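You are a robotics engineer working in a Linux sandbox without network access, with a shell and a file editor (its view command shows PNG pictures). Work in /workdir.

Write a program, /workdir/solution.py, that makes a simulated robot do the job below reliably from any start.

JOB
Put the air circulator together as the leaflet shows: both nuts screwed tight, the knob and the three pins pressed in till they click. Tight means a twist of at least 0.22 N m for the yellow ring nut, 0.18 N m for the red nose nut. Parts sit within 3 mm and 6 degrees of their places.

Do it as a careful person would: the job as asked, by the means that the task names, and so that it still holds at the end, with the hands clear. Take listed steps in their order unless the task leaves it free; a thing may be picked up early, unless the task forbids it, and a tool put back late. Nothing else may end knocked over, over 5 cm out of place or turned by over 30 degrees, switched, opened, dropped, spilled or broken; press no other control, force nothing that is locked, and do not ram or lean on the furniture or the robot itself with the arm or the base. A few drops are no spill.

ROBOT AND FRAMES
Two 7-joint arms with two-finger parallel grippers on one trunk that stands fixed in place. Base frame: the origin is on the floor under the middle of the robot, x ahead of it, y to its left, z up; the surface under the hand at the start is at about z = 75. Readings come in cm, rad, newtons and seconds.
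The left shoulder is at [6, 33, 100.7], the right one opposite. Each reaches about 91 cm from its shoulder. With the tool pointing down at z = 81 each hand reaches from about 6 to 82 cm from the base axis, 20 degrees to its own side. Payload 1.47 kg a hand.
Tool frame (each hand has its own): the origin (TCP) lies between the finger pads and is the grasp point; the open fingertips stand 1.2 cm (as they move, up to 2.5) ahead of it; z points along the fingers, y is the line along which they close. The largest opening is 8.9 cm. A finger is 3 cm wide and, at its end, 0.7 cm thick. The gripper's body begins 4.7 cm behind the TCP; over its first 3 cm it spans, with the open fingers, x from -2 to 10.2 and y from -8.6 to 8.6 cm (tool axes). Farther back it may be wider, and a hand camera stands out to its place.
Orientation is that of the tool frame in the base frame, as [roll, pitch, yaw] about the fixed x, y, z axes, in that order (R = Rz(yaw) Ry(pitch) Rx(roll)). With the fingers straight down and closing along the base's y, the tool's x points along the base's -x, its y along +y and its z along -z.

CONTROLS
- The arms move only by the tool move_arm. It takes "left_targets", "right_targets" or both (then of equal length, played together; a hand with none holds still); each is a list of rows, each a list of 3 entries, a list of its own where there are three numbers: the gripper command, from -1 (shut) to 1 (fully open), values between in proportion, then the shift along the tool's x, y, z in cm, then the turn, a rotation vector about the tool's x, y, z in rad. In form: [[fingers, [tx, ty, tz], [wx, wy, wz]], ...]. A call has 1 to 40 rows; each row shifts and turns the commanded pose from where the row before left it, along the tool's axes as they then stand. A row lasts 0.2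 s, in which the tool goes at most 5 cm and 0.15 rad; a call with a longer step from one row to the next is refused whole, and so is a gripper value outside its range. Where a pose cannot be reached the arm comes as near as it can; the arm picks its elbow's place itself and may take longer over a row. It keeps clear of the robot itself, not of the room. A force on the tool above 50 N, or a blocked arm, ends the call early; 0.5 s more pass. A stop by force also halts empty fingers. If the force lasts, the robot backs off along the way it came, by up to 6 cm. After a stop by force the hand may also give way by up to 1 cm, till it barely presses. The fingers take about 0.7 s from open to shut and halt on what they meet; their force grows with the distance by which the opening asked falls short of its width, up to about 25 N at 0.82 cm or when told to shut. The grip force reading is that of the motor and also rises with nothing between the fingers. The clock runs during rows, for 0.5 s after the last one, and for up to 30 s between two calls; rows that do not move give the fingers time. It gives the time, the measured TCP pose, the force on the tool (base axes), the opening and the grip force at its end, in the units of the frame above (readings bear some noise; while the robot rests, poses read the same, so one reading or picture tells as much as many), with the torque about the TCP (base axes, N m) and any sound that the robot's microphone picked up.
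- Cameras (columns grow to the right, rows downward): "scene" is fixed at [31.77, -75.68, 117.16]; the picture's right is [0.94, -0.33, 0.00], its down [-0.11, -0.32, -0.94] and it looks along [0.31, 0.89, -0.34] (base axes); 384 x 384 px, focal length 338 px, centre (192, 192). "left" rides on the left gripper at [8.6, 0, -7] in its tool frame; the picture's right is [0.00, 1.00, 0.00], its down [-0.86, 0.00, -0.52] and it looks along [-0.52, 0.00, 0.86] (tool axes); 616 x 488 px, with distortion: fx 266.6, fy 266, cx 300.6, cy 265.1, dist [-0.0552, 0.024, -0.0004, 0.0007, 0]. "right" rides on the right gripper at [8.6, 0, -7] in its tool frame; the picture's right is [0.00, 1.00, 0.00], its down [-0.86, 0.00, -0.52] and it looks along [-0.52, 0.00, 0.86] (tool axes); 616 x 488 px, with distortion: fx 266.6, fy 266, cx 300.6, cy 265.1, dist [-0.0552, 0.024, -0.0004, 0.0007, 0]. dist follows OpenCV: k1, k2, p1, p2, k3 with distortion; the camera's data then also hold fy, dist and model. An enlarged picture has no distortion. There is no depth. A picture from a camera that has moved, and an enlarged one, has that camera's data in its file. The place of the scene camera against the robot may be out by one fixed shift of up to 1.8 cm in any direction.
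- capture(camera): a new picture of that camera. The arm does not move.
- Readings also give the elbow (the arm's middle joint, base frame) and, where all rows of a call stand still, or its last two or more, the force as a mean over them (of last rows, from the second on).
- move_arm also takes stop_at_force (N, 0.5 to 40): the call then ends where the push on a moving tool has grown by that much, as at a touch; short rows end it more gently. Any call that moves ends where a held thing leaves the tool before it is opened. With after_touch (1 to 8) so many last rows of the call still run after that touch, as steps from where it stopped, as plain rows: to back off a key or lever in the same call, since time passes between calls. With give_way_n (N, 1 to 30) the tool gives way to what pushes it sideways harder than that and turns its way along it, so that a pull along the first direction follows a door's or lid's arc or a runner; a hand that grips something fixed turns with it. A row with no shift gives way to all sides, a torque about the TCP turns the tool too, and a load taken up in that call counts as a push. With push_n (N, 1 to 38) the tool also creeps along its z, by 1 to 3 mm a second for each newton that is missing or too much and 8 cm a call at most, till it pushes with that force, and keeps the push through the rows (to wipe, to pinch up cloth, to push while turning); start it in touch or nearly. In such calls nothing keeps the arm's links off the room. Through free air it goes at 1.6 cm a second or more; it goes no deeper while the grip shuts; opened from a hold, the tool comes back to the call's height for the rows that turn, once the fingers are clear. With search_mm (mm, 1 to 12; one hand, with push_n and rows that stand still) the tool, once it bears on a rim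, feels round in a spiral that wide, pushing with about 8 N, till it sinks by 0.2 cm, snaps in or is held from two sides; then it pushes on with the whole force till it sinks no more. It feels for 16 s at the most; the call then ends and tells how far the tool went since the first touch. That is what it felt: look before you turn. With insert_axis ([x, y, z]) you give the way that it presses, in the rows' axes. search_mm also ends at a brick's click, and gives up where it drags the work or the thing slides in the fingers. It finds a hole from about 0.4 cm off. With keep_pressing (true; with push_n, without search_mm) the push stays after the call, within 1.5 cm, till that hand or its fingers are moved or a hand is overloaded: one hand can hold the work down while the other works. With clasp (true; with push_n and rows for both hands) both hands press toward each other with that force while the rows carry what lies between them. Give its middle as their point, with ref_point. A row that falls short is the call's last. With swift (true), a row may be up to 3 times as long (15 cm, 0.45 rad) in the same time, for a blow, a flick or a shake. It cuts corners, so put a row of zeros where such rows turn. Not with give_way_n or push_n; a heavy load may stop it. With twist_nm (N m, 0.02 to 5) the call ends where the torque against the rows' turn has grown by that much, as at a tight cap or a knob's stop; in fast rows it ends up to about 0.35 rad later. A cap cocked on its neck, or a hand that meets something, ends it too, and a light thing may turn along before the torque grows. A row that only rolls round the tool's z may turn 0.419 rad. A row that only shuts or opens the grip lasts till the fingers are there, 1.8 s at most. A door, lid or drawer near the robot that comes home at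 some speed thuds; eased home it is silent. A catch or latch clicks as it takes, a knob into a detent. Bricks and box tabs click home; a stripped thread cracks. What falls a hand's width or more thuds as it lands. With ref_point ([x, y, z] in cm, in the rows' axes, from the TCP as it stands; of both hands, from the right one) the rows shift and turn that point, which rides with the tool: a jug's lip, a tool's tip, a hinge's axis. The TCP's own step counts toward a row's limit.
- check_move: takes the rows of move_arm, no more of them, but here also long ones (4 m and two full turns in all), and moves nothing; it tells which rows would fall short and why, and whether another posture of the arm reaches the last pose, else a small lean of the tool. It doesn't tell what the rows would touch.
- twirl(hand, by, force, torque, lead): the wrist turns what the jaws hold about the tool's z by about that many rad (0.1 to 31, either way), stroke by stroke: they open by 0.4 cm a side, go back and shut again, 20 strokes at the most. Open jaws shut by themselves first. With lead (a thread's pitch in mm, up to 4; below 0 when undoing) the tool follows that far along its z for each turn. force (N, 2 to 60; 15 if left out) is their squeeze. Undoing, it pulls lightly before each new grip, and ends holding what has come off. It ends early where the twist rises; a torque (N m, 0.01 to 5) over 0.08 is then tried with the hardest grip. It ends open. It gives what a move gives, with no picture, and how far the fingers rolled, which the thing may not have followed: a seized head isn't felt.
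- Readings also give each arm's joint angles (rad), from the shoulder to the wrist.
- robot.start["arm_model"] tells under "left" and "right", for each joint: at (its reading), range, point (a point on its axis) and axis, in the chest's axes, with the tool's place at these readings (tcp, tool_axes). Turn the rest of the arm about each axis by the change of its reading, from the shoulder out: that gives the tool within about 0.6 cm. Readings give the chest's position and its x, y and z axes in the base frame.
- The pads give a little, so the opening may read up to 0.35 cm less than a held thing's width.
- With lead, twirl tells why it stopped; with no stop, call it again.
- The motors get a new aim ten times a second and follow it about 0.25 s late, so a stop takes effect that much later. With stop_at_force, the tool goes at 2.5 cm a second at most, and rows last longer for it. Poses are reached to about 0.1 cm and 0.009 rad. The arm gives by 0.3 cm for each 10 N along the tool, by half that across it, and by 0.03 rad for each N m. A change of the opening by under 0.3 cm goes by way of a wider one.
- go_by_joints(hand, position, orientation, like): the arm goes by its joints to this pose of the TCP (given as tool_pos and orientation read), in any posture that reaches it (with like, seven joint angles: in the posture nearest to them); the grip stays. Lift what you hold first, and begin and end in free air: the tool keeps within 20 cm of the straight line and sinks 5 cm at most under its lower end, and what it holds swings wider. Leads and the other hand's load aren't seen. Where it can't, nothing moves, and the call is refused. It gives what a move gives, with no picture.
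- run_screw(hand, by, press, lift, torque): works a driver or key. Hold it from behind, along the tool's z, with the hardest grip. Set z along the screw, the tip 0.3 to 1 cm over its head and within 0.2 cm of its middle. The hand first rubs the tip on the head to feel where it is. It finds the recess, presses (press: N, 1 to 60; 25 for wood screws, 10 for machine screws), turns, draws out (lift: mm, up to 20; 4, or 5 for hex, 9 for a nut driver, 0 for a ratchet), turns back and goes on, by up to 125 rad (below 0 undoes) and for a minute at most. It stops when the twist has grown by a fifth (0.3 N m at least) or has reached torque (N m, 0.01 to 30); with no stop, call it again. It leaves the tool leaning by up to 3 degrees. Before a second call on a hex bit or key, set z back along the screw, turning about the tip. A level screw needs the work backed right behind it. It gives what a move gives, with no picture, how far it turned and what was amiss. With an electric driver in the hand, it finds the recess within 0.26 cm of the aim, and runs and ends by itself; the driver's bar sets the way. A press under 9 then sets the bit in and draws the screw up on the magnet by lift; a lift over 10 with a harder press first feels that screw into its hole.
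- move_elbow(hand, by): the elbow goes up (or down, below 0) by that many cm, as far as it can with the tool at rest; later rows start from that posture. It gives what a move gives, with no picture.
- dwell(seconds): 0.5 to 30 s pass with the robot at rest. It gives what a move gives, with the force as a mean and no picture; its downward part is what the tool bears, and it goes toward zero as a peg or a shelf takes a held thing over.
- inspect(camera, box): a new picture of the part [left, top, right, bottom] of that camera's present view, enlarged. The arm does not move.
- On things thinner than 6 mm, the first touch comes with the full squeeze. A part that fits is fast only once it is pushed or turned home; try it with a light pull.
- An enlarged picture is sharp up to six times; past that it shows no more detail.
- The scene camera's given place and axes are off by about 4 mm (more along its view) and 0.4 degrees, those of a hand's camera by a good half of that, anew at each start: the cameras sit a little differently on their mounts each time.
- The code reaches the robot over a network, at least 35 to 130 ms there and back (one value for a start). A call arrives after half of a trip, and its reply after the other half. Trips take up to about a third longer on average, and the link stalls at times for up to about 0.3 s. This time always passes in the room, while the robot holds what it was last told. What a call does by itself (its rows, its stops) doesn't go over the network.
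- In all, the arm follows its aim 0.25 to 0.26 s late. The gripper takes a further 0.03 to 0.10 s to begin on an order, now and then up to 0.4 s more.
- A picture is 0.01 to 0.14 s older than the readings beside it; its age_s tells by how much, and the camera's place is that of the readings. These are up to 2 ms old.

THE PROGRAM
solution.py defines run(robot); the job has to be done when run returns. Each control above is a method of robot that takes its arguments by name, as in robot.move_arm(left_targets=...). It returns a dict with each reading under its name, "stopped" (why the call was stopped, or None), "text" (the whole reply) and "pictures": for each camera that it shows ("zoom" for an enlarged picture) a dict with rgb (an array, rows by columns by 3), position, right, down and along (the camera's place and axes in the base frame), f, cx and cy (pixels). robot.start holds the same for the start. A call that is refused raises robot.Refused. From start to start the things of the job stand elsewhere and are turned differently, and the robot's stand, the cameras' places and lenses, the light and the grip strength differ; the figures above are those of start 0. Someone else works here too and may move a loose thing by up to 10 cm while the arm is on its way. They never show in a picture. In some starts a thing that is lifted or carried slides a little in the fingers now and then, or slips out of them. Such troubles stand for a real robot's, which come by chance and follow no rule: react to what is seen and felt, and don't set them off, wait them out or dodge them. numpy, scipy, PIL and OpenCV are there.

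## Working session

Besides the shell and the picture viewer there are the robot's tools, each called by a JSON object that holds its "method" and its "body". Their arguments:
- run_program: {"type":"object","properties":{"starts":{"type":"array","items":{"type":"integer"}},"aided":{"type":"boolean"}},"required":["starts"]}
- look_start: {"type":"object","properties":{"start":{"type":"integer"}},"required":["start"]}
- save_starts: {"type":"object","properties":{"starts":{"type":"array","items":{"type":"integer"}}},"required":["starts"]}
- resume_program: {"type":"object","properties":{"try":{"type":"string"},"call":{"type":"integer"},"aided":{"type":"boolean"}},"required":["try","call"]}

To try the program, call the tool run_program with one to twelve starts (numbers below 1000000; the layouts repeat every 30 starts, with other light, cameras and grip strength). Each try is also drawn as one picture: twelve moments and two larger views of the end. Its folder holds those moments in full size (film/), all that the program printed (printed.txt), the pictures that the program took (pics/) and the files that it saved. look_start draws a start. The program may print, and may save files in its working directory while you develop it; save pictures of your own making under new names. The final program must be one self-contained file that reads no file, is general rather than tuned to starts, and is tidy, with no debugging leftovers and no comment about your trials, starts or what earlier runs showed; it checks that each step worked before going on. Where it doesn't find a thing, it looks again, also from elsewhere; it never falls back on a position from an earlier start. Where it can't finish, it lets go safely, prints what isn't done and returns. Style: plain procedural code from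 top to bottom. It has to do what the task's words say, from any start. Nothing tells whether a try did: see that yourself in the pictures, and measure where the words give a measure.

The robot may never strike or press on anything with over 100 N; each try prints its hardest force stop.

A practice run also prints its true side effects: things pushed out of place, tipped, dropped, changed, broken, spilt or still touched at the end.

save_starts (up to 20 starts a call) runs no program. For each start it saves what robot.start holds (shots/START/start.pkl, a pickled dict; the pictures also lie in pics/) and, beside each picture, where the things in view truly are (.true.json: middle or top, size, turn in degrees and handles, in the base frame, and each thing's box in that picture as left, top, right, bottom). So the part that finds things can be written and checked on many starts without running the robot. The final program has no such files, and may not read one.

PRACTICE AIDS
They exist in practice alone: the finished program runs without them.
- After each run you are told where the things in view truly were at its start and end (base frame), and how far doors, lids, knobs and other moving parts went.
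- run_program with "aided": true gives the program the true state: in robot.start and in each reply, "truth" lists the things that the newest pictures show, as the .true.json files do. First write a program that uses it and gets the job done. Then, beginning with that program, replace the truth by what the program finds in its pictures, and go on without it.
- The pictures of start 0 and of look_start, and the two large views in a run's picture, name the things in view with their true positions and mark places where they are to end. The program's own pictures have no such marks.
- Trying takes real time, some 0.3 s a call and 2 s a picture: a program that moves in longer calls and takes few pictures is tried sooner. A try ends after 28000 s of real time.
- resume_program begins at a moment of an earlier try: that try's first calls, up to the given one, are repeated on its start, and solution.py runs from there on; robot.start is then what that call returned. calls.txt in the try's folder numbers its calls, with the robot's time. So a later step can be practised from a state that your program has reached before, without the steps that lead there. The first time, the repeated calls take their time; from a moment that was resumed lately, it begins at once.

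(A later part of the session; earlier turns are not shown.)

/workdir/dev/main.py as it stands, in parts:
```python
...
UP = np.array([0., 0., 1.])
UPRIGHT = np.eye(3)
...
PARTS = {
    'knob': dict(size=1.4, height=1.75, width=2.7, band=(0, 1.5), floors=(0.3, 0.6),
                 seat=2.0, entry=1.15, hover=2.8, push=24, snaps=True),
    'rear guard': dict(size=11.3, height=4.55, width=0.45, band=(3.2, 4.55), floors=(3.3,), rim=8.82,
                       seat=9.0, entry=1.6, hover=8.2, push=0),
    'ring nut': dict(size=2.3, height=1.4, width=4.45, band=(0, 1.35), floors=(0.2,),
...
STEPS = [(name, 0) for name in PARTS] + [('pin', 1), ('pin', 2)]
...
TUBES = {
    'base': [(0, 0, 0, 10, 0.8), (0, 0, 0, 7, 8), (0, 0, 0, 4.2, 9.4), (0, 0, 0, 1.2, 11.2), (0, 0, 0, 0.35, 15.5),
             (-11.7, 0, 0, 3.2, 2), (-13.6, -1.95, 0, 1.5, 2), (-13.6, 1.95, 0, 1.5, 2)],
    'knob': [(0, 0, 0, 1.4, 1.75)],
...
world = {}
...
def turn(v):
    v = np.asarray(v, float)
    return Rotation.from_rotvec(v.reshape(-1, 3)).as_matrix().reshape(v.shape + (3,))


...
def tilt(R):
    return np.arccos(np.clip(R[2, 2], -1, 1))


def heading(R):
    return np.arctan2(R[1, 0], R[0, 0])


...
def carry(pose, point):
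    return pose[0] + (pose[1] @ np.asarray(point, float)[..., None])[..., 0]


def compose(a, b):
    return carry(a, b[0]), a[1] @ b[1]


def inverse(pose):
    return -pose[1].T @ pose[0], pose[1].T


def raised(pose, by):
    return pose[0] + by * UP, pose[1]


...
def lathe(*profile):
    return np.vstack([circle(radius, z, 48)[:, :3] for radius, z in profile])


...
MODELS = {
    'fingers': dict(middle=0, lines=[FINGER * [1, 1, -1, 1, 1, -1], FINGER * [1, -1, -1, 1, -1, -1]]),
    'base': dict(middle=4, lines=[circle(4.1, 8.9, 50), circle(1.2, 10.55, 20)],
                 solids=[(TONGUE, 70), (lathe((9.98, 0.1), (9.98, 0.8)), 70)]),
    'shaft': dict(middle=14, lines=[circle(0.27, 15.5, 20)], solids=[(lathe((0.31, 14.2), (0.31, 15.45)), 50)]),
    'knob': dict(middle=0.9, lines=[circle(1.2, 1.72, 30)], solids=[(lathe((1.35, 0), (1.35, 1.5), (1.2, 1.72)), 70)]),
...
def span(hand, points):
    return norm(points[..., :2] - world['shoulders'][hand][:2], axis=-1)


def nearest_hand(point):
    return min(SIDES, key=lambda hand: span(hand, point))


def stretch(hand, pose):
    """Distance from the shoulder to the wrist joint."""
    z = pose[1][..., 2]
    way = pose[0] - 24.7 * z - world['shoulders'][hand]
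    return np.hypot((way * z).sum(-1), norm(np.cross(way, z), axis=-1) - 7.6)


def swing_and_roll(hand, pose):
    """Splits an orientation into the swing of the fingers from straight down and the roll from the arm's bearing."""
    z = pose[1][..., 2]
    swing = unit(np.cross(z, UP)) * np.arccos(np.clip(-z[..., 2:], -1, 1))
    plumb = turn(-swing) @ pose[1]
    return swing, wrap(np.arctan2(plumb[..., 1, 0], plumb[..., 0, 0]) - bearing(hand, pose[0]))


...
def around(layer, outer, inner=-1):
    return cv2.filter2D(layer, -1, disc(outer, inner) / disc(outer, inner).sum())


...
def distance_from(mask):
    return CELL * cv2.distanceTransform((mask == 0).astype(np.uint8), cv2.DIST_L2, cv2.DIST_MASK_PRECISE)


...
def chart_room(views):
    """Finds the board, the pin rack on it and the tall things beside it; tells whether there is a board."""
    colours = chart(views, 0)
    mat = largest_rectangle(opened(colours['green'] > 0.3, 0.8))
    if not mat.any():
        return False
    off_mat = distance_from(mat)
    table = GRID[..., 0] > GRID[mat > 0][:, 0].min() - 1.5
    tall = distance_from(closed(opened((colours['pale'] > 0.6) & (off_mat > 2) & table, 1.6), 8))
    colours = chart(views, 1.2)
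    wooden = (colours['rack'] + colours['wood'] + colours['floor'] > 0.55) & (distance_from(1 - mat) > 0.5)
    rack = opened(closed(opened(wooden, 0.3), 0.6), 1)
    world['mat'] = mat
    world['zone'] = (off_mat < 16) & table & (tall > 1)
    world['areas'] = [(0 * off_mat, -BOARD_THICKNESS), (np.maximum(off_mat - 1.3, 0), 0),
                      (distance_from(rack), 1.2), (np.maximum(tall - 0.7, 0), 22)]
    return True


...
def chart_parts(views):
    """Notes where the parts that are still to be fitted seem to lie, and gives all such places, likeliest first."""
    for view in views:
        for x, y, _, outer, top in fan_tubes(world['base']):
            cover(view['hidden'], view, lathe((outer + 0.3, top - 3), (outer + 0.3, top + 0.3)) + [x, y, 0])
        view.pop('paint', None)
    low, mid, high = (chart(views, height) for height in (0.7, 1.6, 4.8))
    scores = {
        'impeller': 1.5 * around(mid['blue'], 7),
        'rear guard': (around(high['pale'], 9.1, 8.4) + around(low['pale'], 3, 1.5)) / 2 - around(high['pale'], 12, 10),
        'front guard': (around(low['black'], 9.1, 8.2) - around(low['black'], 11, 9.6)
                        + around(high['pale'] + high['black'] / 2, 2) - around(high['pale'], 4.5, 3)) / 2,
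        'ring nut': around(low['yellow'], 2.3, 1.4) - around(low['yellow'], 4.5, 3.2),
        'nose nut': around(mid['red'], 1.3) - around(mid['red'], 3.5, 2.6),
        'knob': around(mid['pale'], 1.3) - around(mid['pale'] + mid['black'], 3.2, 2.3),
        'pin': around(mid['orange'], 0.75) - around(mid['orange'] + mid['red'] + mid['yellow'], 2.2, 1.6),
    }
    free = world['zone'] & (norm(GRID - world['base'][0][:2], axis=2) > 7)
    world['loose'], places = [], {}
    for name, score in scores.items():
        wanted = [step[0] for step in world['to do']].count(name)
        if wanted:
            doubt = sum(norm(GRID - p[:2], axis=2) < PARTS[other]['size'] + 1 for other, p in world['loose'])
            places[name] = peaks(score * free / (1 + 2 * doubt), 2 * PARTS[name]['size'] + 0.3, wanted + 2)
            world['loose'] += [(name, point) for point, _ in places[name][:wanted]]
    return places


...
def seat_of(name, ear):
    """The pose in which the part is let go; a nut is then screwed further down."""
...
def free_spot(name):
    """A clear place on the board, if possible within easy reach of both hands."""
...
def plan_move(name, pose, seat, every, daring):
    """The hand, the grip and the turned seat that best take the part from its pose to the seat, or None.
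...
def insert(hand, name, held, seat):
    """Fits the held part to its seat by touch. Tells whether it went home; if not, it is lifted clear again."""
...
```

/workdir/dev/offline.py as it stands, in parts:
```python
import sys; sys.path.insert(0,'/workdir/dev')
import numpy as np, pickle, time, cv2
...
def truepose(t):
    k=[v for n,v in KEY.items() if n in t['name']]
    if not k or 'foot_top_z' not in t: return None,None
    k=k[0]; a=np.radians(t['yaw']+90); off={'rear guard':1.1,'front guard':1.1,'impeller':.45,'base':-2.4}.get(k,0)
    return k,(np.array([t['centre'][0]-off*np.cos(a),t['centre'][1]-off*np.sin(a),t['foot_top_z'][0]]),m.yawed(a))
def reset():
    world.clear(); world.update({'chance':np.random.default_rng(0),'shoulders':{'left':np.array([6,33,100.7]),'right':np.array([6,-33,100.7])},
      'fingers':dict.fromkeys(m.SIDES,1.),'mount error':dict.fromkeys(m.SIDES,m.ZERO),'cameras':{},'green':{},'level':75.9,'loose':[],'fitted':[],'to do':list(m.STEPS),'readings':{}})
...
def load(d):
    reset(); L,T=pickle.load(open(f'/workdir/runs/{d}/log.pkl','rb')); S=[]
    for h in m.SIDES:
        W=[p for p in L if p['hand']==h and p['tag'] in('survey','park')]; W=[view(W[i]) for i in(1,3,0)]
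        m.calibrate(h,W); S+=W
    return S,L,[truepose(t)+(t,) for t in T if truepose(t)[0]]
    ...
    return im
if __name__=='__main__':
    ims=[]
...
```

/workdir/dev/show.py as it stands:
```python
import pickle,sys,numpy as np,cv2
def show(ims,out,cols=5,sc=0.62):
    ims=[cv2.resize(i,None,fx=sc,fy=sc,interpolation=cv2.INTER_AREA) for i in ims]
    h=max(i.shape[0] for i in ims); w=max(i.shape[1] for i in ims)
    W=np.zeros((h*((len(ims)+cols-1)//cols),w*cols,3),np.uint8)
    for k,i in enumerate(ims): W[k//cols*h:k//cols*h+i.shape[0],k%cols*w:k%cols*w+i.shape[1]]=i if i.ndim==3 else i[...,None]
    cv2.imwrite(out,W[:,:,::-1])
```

View /tmp/a.png

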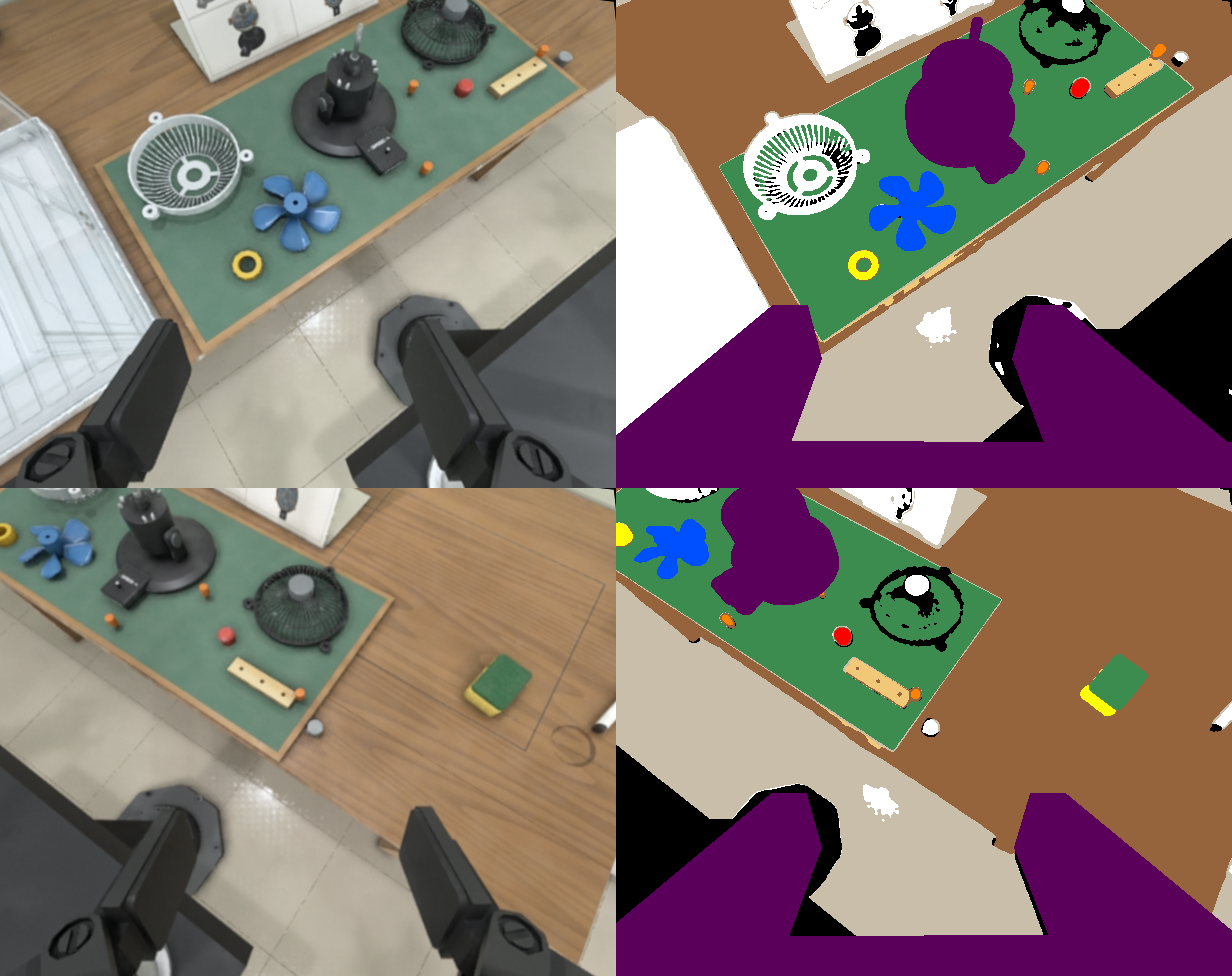

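```bash
cd /workdir && python3 - <<'E'
s=open('dev/main.py').read()
s=s.replace("""        'knob': around(mid['pale'], 1.3) - around(mid['pale'] + mid['black'], 3.2, 2.3),
""","""        'knob': np.maximum(*[around(at['pale'] + at['black'] / 2, 1.3) - 2.5 * around(at['pale'] + at['black'], 3.3, 2.4)
                             for at in (low, mid)]),
""")
s=s.replace("table & (tall > 1)","table & (tall > 2.5)")
s=s.replace("""    'base': [(0, 0, 0, 10, 0.8), (0, 0, 0, 7, 8), (0, 0, 0, 4.2, 9.4), (0, 0, 0, 1.2, 11.2), (0, 0, 0, 0.35, 15.5),
             (-11.7""","""    'base': [(0, 0, 0, 10, 0.8), (0, 0, 0, 4.2, 9.4), (0, 0, 0, 1.2, 11.2), (0, 0, 0, 0.35, 15.5), (0, -5, 0, 2.2, 8),
             (0, 5, 0, 2.2, 8), (-11.7""")
s=s.replace("lathe((outer + 0.3, top - 3), (outer + 0.3, top + 0.3))","lathe((outer + 0.3, top - 1.5), (outer + 0.3, top + 0.3))")
open('dev/main.py','w').write(s)
E
python3 dev/offline.py | cut -c1-220
cat > /tmp/p.py <<'E'
import sys; sys.path.insert(0,'/workdir/dev')
from offline import *
import json
def layout(s):
    d={}
    for c in ['scene','left','right']:
        for t in json.load(open(f'/workdir/shots/{s}/pics/000_{c}.true.json'))['things']:
            if truepose(t)[0]: d[(t['name'],tuple(t['centre']))]=truepose(t)+(t,)
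    return list(d.values())
def room(B):
    G=m.GRID-B[:2]; box=lambda x0,x1,y0,y1: ((G[...,0]>x0)&(G[...,0]<x1)&(G[...,1]>y0)&(G[...,1]<y1)).astype(np.uint8)
    mat=box(-21.8,15.8,-42.8,42.8); off=m.distance_from(mat); tall=m.distance_from(box(-22,30,45.8,99)|box(20.5,50,-25,25))
    world['mat']=mat; world['areas']=[(0*off,-.9),(np.maximum(off-1.3,0),0),(m.distance_from(box(-14.8,-11.5,-40,-27)),1.2),(np.maximum(tall-.7,0),22)]
def desc(plan,pose):
    if not plan: return 'NONE'
    h,g,seat=plan; lean=np.degrees(np.arcsin(g[1][2,0])); a=m.compose(pose,g); b=m.compose(seat,g)
    low=m.carry(g,[-1.5 if lean>=0 else 1.5,0,2.5])[2]
    return '%s%+.0f r%.1f>%.1f s%.0f>%.0f'%(h[0].upper(),lean,m.swing_and_roll(h,a)[1],m.swing_and_roll(h,b)[1],m.stretch(h,a),m.stretch(h,b))
if __name__=='__main__':
  for s in map(int,sys.argv[1:]):
    reset(); T=layout(s); B=[p for k,p,_ in T if k=='base'][0]; world['base']=B; room(B[0]); t0=time.time()
    things=[]
    for k,p,t in T:
        if k=='base': continue
        if t['tilt']>5:
            R=m.turn([np.radians(t['tilt']),0,0]); c=np.array(t['centre']); p=(c-m.PARTS[k]['height']/2*R[:,2]+[0,0,.05 if t['tilt']<80 else -.05],R)
        things.append((k,p))
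    o=f'{s}:'
    for name,ear in m.STEPS:
        seat=m.seat_of(name,ear)
        i=min([i for i,(k,p) in enumerate(things) if k==name],key=lambda i:m.span(m.nearest_hand(seat[0]),things[i][1][0])); pose=things.pop(i)[1]
        world['loose']=[(k,p[0]) for k,p in things]
        plan=m.plan_move(name,pose,seat,8 if name in m.GUARDS else 1,0); o+=' '+name[:3]+' '+desc(plan,pose)
        if not plan:
            spot=m.free_spot(name); o+=' ['+desc(m.plan_move(name,pose,spot,1,0),pose)+' %s '%spot[0][:2]+desc(m.plan_move(name,spot,seat,8 if name in m.GUARDS else 1,0),spot)+']'
        world['fitted'].append((name,m.compose(m.inverse(world['base']),m.raised(seat,-m.PARTS[name].get('thread',0)))))
        if name=='knob':
            h=m.nearest_hand(B[0])
            if m.span(h,B[0])>68.3:
                while m.span(h,world['base'][0])>67.7: world['base']=(world['base'][0]-[.1,0,0],B[1])
    print(o,'%.0fs'%(time.time()-t0))
E
cp /tmp/p.py dev/plantest.py; python3 dev/plantest.py 0 1 2 3 4 5 6 7 8 9 & python3 dev/plantest.py 10 11 12 13 14 15 16 17 18 19 > /tmp/o2; wait; cat /tmp/o2
```

```text
018_start0 [ 0.04 -0.25  0.33] [ 0.16 -0.21 -0.16] base [ 0.06 -0.02  0.  ] -3
   imp:1.06(0.5) rea:0.81(0.5) fro:0.88(0.1),0.23 rin:1.00(0.1) nos:0.91(0.2) kno:0.89(0.0) pin:0.85(0.1),0.74(0.1),0.73(0.1)  7.3
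   imp:1.07(0.6) rea:0.83(0.8),0.18 fro:0.85(0.1),0.34 rin:1.00(0.1) nos:0.85(0.4) kno:0.85(0.1) pin:0.86(0.2),0.86(0.1),0.85(0.1),0.18  9.2
018_start7 [ 0.16 -0.1  -0.14] [0.14 0.17 0.16] base [-0.   -0.02  0.  ] 3
   imp:1.06(0.5) rea:0.76(0.6) fro:0.87(0.1),0.22,0.20 rin:0.98(0.0) nos:0.94(0.4) kno:0.85(0.1) pin:0.90(0.1),0.90(0.1),0.88(0.1)  6.9
   imp:1.07(0.8) rea:0.81(0.8),0.16 fro:0.85(0.2),0.32,0.22 rin:0.96(0.1) nos:0.85(0.4) kno:0.85(0.2),0.39,0.21 pin:0.90(0.1),0.89(0.1),0.88(0.2)  8.8
018_start13 [-0.17 -0.15  0.47] [ 0.08  0.01 -0.  ] base [ 0.1  -0.12  0.  ] 3
   imp:1.07(0.6) rea:0.81(0.6),0.17 fro:0.89(0.1),0.20,0.18 rin:0.99(0.1) nos:0.97(0.2) kno:0.94(0.1) pin:0.92(0.1),0.89(0.1),0.88(0.1)  7.1
   imp:1.09(0.8) rea:0.79(0.7),0.27,0.26 fro:0.91(0.2),0.34,0.28 rin:0.99(0.0) nos:0.94(0.1) kno:0.90(0.1),0.24 pin:0.89(0.1),0.88(0.1),0.87(0.1),0.38  9.0
018_start14 [-0.35  0.19  0.77] [0.07 0.14 0.32] base [0.02 0.08 0.  ] -3
   imp:1.09(0.4) rea:0.84(0.5) fro:0.87(0.2),0.19,0.16 rin:0.98(0.2) nos:0.96(0.4) kno:0.81(0.6) pin:0.87(0.1),0.85(0.3),0.85(0.2)  7.4
   imp:1.10(0.6) rea:0.87(0.7),0.22,0.19 fro:0.83(0.3),0.30 rin:0.95(0.1) nos:0.92(0.5) kno:0.75(0.8) pin:0.89(0.4),0.87(0.3),0.83(0.4),0.34  9.3
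017_start1 [-0.49 -0.19  0.19] [ 0.13  0.07 -0.36] base [ 0.19 -0.18  0.  ] 3
   imp:1.06(0.4) rea:0.77(0.7),0.18 fro:0.90(0.2),0.26,0.21 rin:0.98(0.1) nos:0.98(0.6) kno:0.91(0.0) pin:0.91(0.1),0.89(0.2),0.87(0.1)  5.7
017_start6 [0.05 0.1  0.38] [-0.46  0.06  0.11] base [ 0.24 -0.05  0.  ] 3
   imp:1.06(0.3) rea:0.81(0.6),0.17 fro:0.83(0.2),0.28,0.26 rin:0.98(0.1) nos:0.99(0.1) kno:0.96(0.2) pin:0.98(0.6),0.95(0.2),0.85(0.0)  4.9
017_start9 [ 0.2  -0.07  0.18] [-0.21  0.02  0.05] base [ 0.   -0.13  0.  ] -3
   imp:1.08(0.5) rea:0.82(0.6),0.18 fro:0.91(0.2),0.32,0.27 rin:1.00(0.1) nos:1.00(0.1) kno:0.93(0.2) pin:0.89(0.1),0.76(0.3),0.74(0.1)  6.8
017_start12 [-0.2  -0.15  0.12] [-0.15 -0.11 -0.2 ] base [ 0.18 -0.08  0.  ] -3
   imp:1.07(0.5) rea:0.79(0.7),0.19,0.17 fro:0.89(0.0),0.25,0.24 rin:1.00(0.2) nos:0.94(0.1) kno:0.93(0.0) pin:0.94(0.1),0.92(0.1),0.72(0.9),0.27  7.1
0: kno R+0 r-0.8>0.1 s48>58 rea L+0 r-1.6>-1.2 s49>51 rin L+0 r-1.4>0.1 s37>59 imp L+0 r0.0>0.1 s37>59 nos L+0 r0.7>0.1 s59>59 fro R+30 r0.3>-0.1 s48>58 pin L+0 r-0.1>-0.8 s49>52 pin L+22 r0.4>0.3 s60>60 pin R+0 r-0.4>0.5 s45>60 4s
1: kno R+0 r0.7>0.1 s36>55 rea L+0 r-1.6>-1.1 s49>53 rin L+0 r0.0>0.2 s32>60 imp L+0 r-0.1>-0.1 s43>61 nos R+22 r-1.4>-0.0 s48>58 fro R+22 r0.4>-0.0 s48>58 pin L+0 r-0.5>-0.7 s50>53 pin L+22 r0.1>0.4 s44>62 pin R+22 r-0.2>0.6 s44>49 4s
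2: kno L+0 r-0.2>-0.4 s53>52 rea L+0 r-1.7>-1.2 s55>54 rin L+15 r0.7>-0.2 s43>55 imp L+15 r0.1>0.1 s41>56 nos L+15 r0.8>0.1 s56>56 fro R+30 r-0.5>0.2 s55>60 pin L+0 r-0.5>-0.8 s42>55 pin L+22 r0.0>0.3 s39>63 pin R+0 r1.7>0.5 s47>63 4s
3: kno R+0 r-0.2>0.2 s44>52 rea L+0 r-1.5>-1.0 s49>54 rin L+0 r-1.2>0.2 s38>62 imp L+15 r-0.0>-0.0 s38>56 nos L+15 r-0.2>-0.0 s57>56 fro R+15 r0.3>0.0 s58>58 pin L+22 r1.0>-0.7 s60>45 pin R+22 r-0.1>-0.5 s29>64 pin R+0 r0.0>0.6 s48>54 4s
4: kno R+0 r-0.3>0.1 s42>61 rea L+0 r-1.7>-1.2 s55>54 rin L+0 r-1.2>-1.2 s48>62 imp L+15 r0.1>0.1 s41>56 nos L+0 r-0.2>0.1 s49>62 fro R+30 r0.4>-0.1 s57>60 pin L+0 r0.1>-0.8 s53>55 pin L+30 r0.3>0.3 s60>59 pin R+0 r0.1>0.5 s48>63 4s
5: kno L+0 r0.1>-0.4 s59>51 rea L+0 r-1.7>-1.2 s55>54 rin L+15 r0.3>-0.2 s41>55 imp L+15 r-0.1>0.1 s37>56 nos L+15 r0.1>0.1 s58>56 fro R+30 r-0.6>0.2 s55>60 pin L+0 r-0.1>-0.8 s62>55 pin L+30 r0.1>0.3 s60>59 pin R+0 r1.4>0.5 s44>63 3s
6: kno L+0 r-0.2>-0.2 s43>52 rea L+0 r-1.5>-1.0 s49>54 rin L+15 r0.6>-0.3 s36>56 imp L+15 r-0.0>-0.0 s35>56 nos L+0 r0.0>-0.0 s51>62 fro R+15 r0.1>0.0 s58>58 pin L+0 r0.1>-0.7 s58>54 pin R+22 r-1.0>-0.5 s35>64 pin R+0 r0.2>0.6 s49>54 4s
7: kno R+0 r-0.2>0.1 s34>56 rea L+0 r-1.6>-1.1 s49>52 rin L+0 r1.1>0.1 s42>60 imp L+0 r0.1>-0.1 s42>60 nos R+30 r0.2>-0.1 s44>54 fro R+22 r-0.7>0.2 s52>59 pin L+0 r-0.1>-0.8 s46>53 pin L+22 r-0.1>0.4 s49>61 pin R+0 r0.5>0.5 s45>58 4s
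8: kno R+15 r-0.1>0.1 s46>56 rea L+0 r-1.7>-1.2 s55>54 rin L+15 r0.2>-0.2 s40>55 imp L+15 r0.1>0.1 s41>56 nos L+0 r-0.6>0.1 s42>62 fro R+30 r0.3>-0.3 s58>61 pin L+0 r-1.1>2.3 s50>55 pin L+22 r-0.0>0.3 s45>63 pin R+22 r-0.4>0.5 s49>53 4s
9: kno L+0 r-0.1>-0.4 s48>40 rea L+0 r1.3>-0.4 s46>55 rin L+0 r-1.4>0.0 s43>53 imp L+0 r-0.0>0.0 s37>53 nos L+22 r-0.0>0.0 s57>44 fro R+22 r-0.5>0.1 s45>60 pin L+0 r0.8>-0.9 s57>46 pin L+15 r0.1>0.3 s54>57 pin R+0 r0.1>0.4 s31>59 5s
10: kno R+0 r0.1>0.1 s31>46 rea L+0 r-0.5>-0.9 s51>52 rin L+0 r-1.1>0.0 s34>59 imp L+0 r-0.0>0.0 s36>59 nos R+0 r-0.1>-0.0 s27>59 fro R+0 r-0.4>0.3 s50>60 pin L+0 r-0.1>-0.6 s49>51 pin R+15 r-0.2>-0.5 s26>62 pin R+0 r-0.2>0.6 s33>50 5s
11: kno R+0 r-0.0>0.2 s41>58 rea L+0 r-1.6>-1.1 s54>54 rin L+0 r-1.3>0.1 s46>61 imp L+15 r0.1>-0.1 s38>56 nos L+0 r0.1>-0.1 s54>62 fro R+22 r0.6>-0.0 s55>59 pin L+30 r0.1>-0.8 s62>44 pin R+38 r-1.2>-0.5 s37>62 pin R+0 r0.2>0.6 s49>59 3s
12: kno L+0 r0.0>-0.4 s41>52 rea L+0 r-1.7>-1.2 s55>54 rin L-15 r-1.6>2.2 s44>58 imp L+15 r-0.1>0.1 s38>56 nos L+15 r-0.1>0.1 s55>56 fro R+30 r-0.1>-0.1 s53>60 pin L+0 r-0.1>-0.8 s51>55 pin L+30 r0.2>0.3 s61>59 pin R-25 r1.8>-2.3 s57>54 3s
13: kno R+0 r0.7>0.1 s40>55 rea L+0 r-1.6>-1.1 s49>54 rin L+0 r-1.1>0.2 s34>61 imp L+0 r-0.1>-0.1 s42>61 nos R+15 r0.2>-0.0 s27>60 fro R+22 r-0.3>0.2 s52>57 pin L+0 r0.3>-0.7 s50>53 pin L+22 r0.0>0.4 s45>62 pin R+0 r0.4>0.6 s36>57 4s
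14: kno R+0 r-1.6>0.0 s38>59 rea L+0 r-1.7>-1.2 s49>50 rin L+0 r-1.2>0.1 s38>58 imp L+0 r0.1>0.1 s41>58 nos L+0 r-0.2>0.1 s59>58 fro R+22 r0.3>-0.1 s50>60 pin L+0 r-0.3>-0.8 s41>51 pin L+38 r1.0>0.3 s52>53 pin R+0 r1.9>0.5 s42>59 4s
15: kno R+0 r0.2>0.1 s45>56 rea L+0 r-1.6>-1.1 s49>53 rin L+0 r-1.2>0.2 s34>60 imp L+0 r-0.1>-0.1 s38>61 nos L+0 r-0.0>-0.1 s55>61 fro R+22 r0.3>-0.0 s53>58 pin L+0 r-2.0>2.4 s44>53 pin L+22 r0.3>0.4 s55>62 pin R+0 r-0.2>0.6 s36>58 4s
16: kno R+0 r0.4>0.3 s35>48 rea L+0 r-1.4>-0.9 s50>60 rin L+22 r0.7>-0.2 s38>58 imp R+0 r0.1>-0.1 s58>60 nos R+0 r0.5>-0.1 s38>59 fro R+0 r-0.6>0.4 s58>61 pin R+0 r-0.1>1.5 s35>60 pin R+22 r0.4>-0.3 s24>60 pin R+0 r-0.9>-2.4 s50>52 3s
17: kno L+0 r0.2>-0.4 s52>47 rea L+0 r-1.7>-1.2 s50>51 rin L+0 r-1.2>0.1 s36>59 imp L+0 r0.1>0.1 s42>59 nos L+0 r0.8>0.1 s59>59 fro R+30 r0.7>-0.1 s53>58 pin L+0 r-0.2>-0.8 s38>52 pin L+22 r0.1>0.3 s39>60 pin R+0 r0.9>0.5 s39>60 4s
18: kno R+0 r0.8>0.2 s38>53 rea L+0 r-1.5>-1.0 s49>54 rin L+0 r1.0>-1.1 s58>62 imp L+15 r0.3>-0.0 s34>56 nos L+0 r-0.9>-0.0 s41>62 fro R+15 r0.5>0.0 s53>58 pin L+15 r-0.2>-0.7 s57>48 pin R+22 r0.0>-0.5 s38>64 pin R+0 r0.1>0.6 s33>54 4s
19: kno R+0 r0.2>0.1 s31>48 rea L+0 r-1.5>-1.0 s44>52 rin L+0 r-1.2>-0.5 s29>59 imp L+0 r0.0>-0.0 s39>59 nos L+0 r-0.1>-0.0 s47>60 fro R+15 r-0.6>0.5 s56>56 pin R+0 r0.2>1.4 s38>61 pin L+22 r0.5>0.5 s55>60 pin R+0 r0.0>0.6 s40>51 4s
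```

```bash
cd /workdir && cat > dev/dbg.py <<'E'


# ======== development hooks ========
import os, pickle, time, sys
np.set_printoptions(precision=2, suppress=True, linewidth=200)
_D = dict(n=0, calls=0, truth={}, best=0)
_KEY = {'speed knob':'knob','nose':'nose nut','ring nut':'ring nut','push pin':'pin','impeller':'impeller','rear':'rear guard','black front':'front guard','circulator base':'base'}
def _log(*a, loud=False):
    t = ' '.join(str(x) for x in a)
    with open('log.txt', 'a') as f: f.write('%4d %6.1f ' % (_D['calls'], world['readings']['t']) + t + '\n')
    if loud: print(t)
def _true(t):
    k = [v for n, v in _KEY.items() if n in t['name']]
    if not k or 'foot_top_z' not in t: return None
    k = k[0]; a = np.radians(t['yaw'] + 90); off = {'rear guard':1.1,'front guard':1.1,'impeller':.45,'base':-2.4}.get(k, 0)
    return k, np.array([t['centre'][0]-off*np.cos(a), t['centre'][1]-off*np.sin(a), t['foot_top_z'][0]]), t['yaw']+90, t['tilt']
_call = call
def call(control, **k):
    r = _call(control, **k); _D['calls'] += 1
    if r.get('truth'): _D['truth'] = [x for x in map(_true, r['truth']) if x]
    if 'left_tool_pos' in r and control not in ('capture', 'inspect'):
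        h = k.get('hand') or ('left' if 'left_targets' in k else 'right')
        extra = [l[:200] for l in r['text'].split('\n') if not l.startswith(('left_','right_','chest','t:','left joints','right joints','stopped','stops so far'))]
        opts = {a: b for a, b in k.items() if a in ('stop_at_force','push_n','search_mm','torque')}
        _log('    ', control[:5], h[0], len(k.get(h+'_targets', [])), ' '.join('%s=%s' % (a[:4], b) for a, b in opts.items()), np.array(r[h+'_tool_pos']), 'F', np.array(r[h+'_ft_force']), 'w', r[h+'_grip_width'], (r['stopped'] or '')[:110], extra or '')
    return r
def _pack(v):
    return dict({k: v[k] for k in ('eye','axes','lens','tool','hand') if k in v}, png=cv2.imencode('.png', v['rgb'])[1], hidden=cv2.imencode('.png', v['hidden'])[1])
def _record(kind, name, start, views, spread, reach, res):
    if name == 'fingers': _log('fingers', res[0][0], round(res[1], 2)); return
    (p, R), sc = res; _D['n'] += 1; who = sys._getframe(2).f_code.co_name
    tr = [t for t in _D['truth'] if t[0] == ('base' if name == 'shaft' else name)]
    tr = min(tr, key=lambda t: norm(t[1]-p)) if tr else None
    mid = p + PARTS[name]['height']/2*R[:,2]*[1,1,0] if name in PARTS else p
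    _log('  fit#%d' % _D['n'], who, name, 'score %.2f' % sc, p, 'moved', p-start[0], 'tilt %.1f' % np.degrees(tilt(R)), 'yaw %.1f' % np.degrees(heading(R)),
         ('| err %s yaw %.0f tilt %.0f' % (mid-tr[1], tr[2], tr[3])) if tr else '')
    os.makedirs('fits', exist_ok=True)
    pickle.dump(dict(who=who, name=name, start=start, views=[_pack(v) for v in views], spread=spread, reach=reach, result=res, truth=tr), open('fits/%03d.pkl' % _D['n'], 'wb'))
_fit, _best = fit, best_fit
def fit(name, pose, views, spread, reach):
    res = _fit(name, pose, views, spread, reach)
    if not _D['best']: _record('fit', name, pose, views, spread, reach, res)
    return res
def best_fit(name, middle, rotations, views, spread, reach):
    _D['best'] = 1; res = _best(name, middle, rotations, views, spread, reach); _D['best'] = 0
    _record('best', name, (middle - MODELS[name]['middle']*UP, UPRIGHT), views, spread, reach, res); return res
def _short(x):
    if isinstance(x, tuple) and len(x) == 2 and isinstance(x[0], np.ndarray): return str(x[0])
    if isinstance(x, tuple): return '(' + ', '.join(_short(y) for y in x) + ')'
    if isinstance(x, (list, dict)): return '..'
    return str(x)
def _trace(fn, loud=False):
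    f = globals()[fn]
    def g(*a):
        _log('>', fn, *[_short(x) for x in a]); r = f(*a); _log('<', fn, _short(r)); return r
    globals()[fn] = g
for _f in ('pick_up','insert','set_down','move_aside','tighten','draw_fan_nearer','inspect_seat','find_part','look_at_fan'): _trace(_f)
_chart = chart_parts
def chart_parts(views):
    r = _chart(views); _log('  chart', ' '.join(k[:3] + ':' + ','.join('%.0f/%.0f=%.2f' % (p[0], p[1], s) for p, s in v) for k, v in r.items())); return r
_plan = plan_move
def plan_move(name, pose, seat, every, daring):
    r = _plan(name, pose, seat, every, daring); _D['plans'] = _D.get('plans', 0) + 1
    if r:
        h, g, s = r; a, b = compose(pose, g), compose(s, g); lean = np.arcsin(g[1][2,0])
        _D['plan'] = '%s%+.0f' % (h[0].upper(), np.degrees(lean))
        _log('  plan', name, _D['plan'], 'grip', g[0], 'roll %.1f>%.1f stretch %.0f>%.0f' % (swing_and_roll(h,a)[1], swing_and_roll(h,b)[1], stretch(h,a), stretch(h,b)))
    else: _log('  plan', name, 'NONE')
    return r
_fit_part = fit_part
def fit_part(name, ear):
    if len(STEPS) - len(world['to do']) >= STOP_AFTER: return False
    pickle.dump({k: v for k, v in world.items() if k not in ('robot','readings')}, open('world_%d.pkl' % _D['calls'], 'wb'))
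    _D['plans'] = 0; _log('=====', name, ear); r = _fit_part(name, ear)
    _log('=====', name[:5], 'ok' if r else 'FAILED', _D.get('plan'), 'x%d' % _D['plans'] if _D['plans'] != 1 else '', loud=not r or _D['plans'] != 1); return r
_bearings = get_bearings
def get_bearings():
    if not RESUME: return _bearings()
    world.update(pickle.load(open(RESUME, 'rb'))); _D['calls'] = int(RESUME.split('_')[-1][:-4]); return True
E
cat > dev/build.sh <<'E'
#!/bin/bash
# build.sh [stop_after] [resume pickle] [extra hook file]
cd /workdir
{ cat dev/main.py dev/dbg.py; echo "STOP_AFTER = ${1:-99}"; echo "RESUME = '${2}'"; [ -n "$3" ] && cat $3; } > solution.py
python3 -c "import ast;ast.parse(open('solution.py').read())"
E
chmod +x dev/build.sh; dev/build.sh 2; python3 -m pyflakes dev/main.py 2>&1 | head
```

```text
python3.13: No module named pyflakes
```

{"method": "run_program", "body": {"starts": [0,12], "aided": true}}

```text
start 0: the program ran to its end; ended at 381 s after 190 calls; force stops 0; side effects: none; picture: runs/019_start0/film.png
truly, at the start (base frame, cm): air circulator base middle [64.6, 11.0, 83.6], turned -90.0 degrees; white rear guard middle [72.3, 34.2, 78.2], turned -88.0 degrees; blue impeller middle [50.9, 34.2, 77.4], turned -71.0 degrees; black front guard middle [72.5, -19.0, 78.6], turned -90.0 degrees; grey speed knob middle [58.2, -13.4, 76.8], turned -72.0 degrees; yellow ring nut middle [47.8, 49.5, 76.6], turned -73.0 degrees; red nose nut middle [50.1, -18.0, 76.9], turned -70.0 degrees; orange push pin middle [48.8, -4.8, 77.2], turned 164.0 degrees; orange push pin middle [59.2, -30.7, 77.2], turned -127.0 degrees; orange push pin middle [57.5, -21.7, 77.2], turned -142.0 degrees; green work board middle [64.0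, 11.0, 76.0], turned -90.0 degrees
truly, at the end (base frame, cm): air circulator base middle [64.5, 11.0, 83.6], turned -90.0 degrees; white rear guard middle [72.3, 34.2, 78.2], turned -88.0 degrees; blue impeller middle [50.9, 34.2, 77.4], turned -71.0 degrees; black front guard middle [72.5, -19.0, 78.6], turned -90.0 degrees; grey speed knob middle [54.7, 10.9, 78.8], turned -15.0 degrees; yellow ring nut middle [47.8, 49.5, 76.6], turned -73.0 degrees; red nose nut middle [50.1, -18.0, 76.9], turned -70.0 degrees; orange push pin middle [48.8, -4.8, 77.2], turned 164.0 degrees; orange push pin middle [59.2, -30.7, 77.2], turned -127.0 degrees; orange push pin middle [57.5, -21.7, 77.2], turned -142.0 degrees; base tier left door middle [58.6, 58.7, 87.1], turned to 0.0 degrees (shut 0.0, open 150.0); base tier front snap bead middle [69.5, 58.9, 96.7], slid to 0.0 (shut 0.0, open 0.4); base tier left side panel middle [46.0, 78.8, 87.2], turned to 90.0 degrees (shut 0.0, open 90.0); base tier door frame middle [69.5, 58.7, 84.6], turned to 90.0 degrees (shut 0.0, open 90.0)
truly, parts that move: base tier left door turns from 0 (shut) to 150 (open) degrees: 0 at the start, 0 to 0 on the way, 0 at the end; base tier left side panel turns from 0 (shut) to 90 (open) degrees: 90 at the start, 90 to 90 on the way, 90 at the end; base tier door frame turns from 0 (shut) to 90 (open) degrees: 90 at the start, 90 to 90 on the way, 90 at the end; base tier right door turns from 0 (shut) to 150 (open) degrees: 0 at the start, 0 to 0 on the way, 0 at the end; base tier front snap bead slides from 0 (shut) to 4 (open) mm: 0 at the start, 0 to 0 on the way, 0 at the end
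===== knob FAILED L+0 x3
Not fitted: knob, rear guard, ring nut, impeller, nose nut, front guard, pin, pin, pin

start 12: the program ran to its end; ended at 200 s after 83 calls; force stops 0; side effects: none; picture: runs/019_start12/film.png
truly, at the start (base frame, cm): air circulator base middle [69.6, 11.0, 83.6], turned -90.0 degrees; white rear guard middle [77.5, 41.0, 78.2], turned -90.0 degrees; blue impeller middle [57.5, 35.6, 77.4], turned -91.0 degrees; black front guard middle [77.3, -24.3, 78.6], turned -2.0 degrees; grey speed knob middle [50.1, 13.9, 76.8], turned 68.0 degrees; yellow ring nut middle [53.6, 52.2, 76.6], turned -10.0 degrees; red nose nut middle [55.0, -14.2, 76.9], turned 12.0 degrees; orange push pin middle [50.2, -6.0, 77.2], turned -92.0 degrees; orange push pin middle [62.5, -23.4, 77.2], turned 44.0 degrees; orange push pin middle [59.7, -41.1, 75.8], turned 172.0 degrees
truly, at the end (base frame, cm): air circulator base middle [67.8, 11.0, 83.6], turned -90.0 degrees; white rear guard middle [71.2, 11.0, 87.2], turned -90.0 degrees; blue impeller middle [57.5, 35.6, 77.4], turned -91.0 degrees; black front guard middle [77.3, -24.3, 78.6], turned -2.0 degrees; grey speed knob middle [57.9, 11.0, 78.8], turned 35.0 degrees; yellow ring nut middle [53.6, 52.2, 76.6], turned -10.0 degrees; red nose nut middle [55.0, -14.2, 76.9], turned 12.0 degrees; orange push pin middle [50.2, -6.0, 77.2], turned -92.0 degrees; orange push pin middle [62.5, -23.4, 77.2], turned 44.0 degrees; orange push pin middle [59.7, -41.1, 75.8], turned 172.0 degrees; base tier left door middle [63.2, 59.0, 87.1], turned to 0.0 degrees (shut 0.0, open 150.0); base tier front snap bead middle [74.1, 59.1, 96.7], slid to 0.0 (shut 0.0, open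 0.4)
truly, parts that move: base tier left door turns from 0 (shut) to 150 (open) degrees: 0 at the start, 0 to 0 on the way, 0 at the end; base tier front snap bead slides from 0 (shut) to 4 (open) mm: 0 at the start, 0 to 0 on the way, 0 at the end; base tier door frame turns from 0 (shut) to 90 (open) degrees: 90 at the start, 90 to 90 on the way, 90 at the end; base tier right door turns from 0 (shut) to 150 (open) degrees: 0 at the start, 0 to 0 on the way, 0 at the end; base tier left side panel turns from 0 (shut) to 90 (open) degrees: 90 at the start, 90 to 90 on the way, 90 at the end
Not fitted: ring nut, impeller, nose nut, front guard, pin, pin, pin
```

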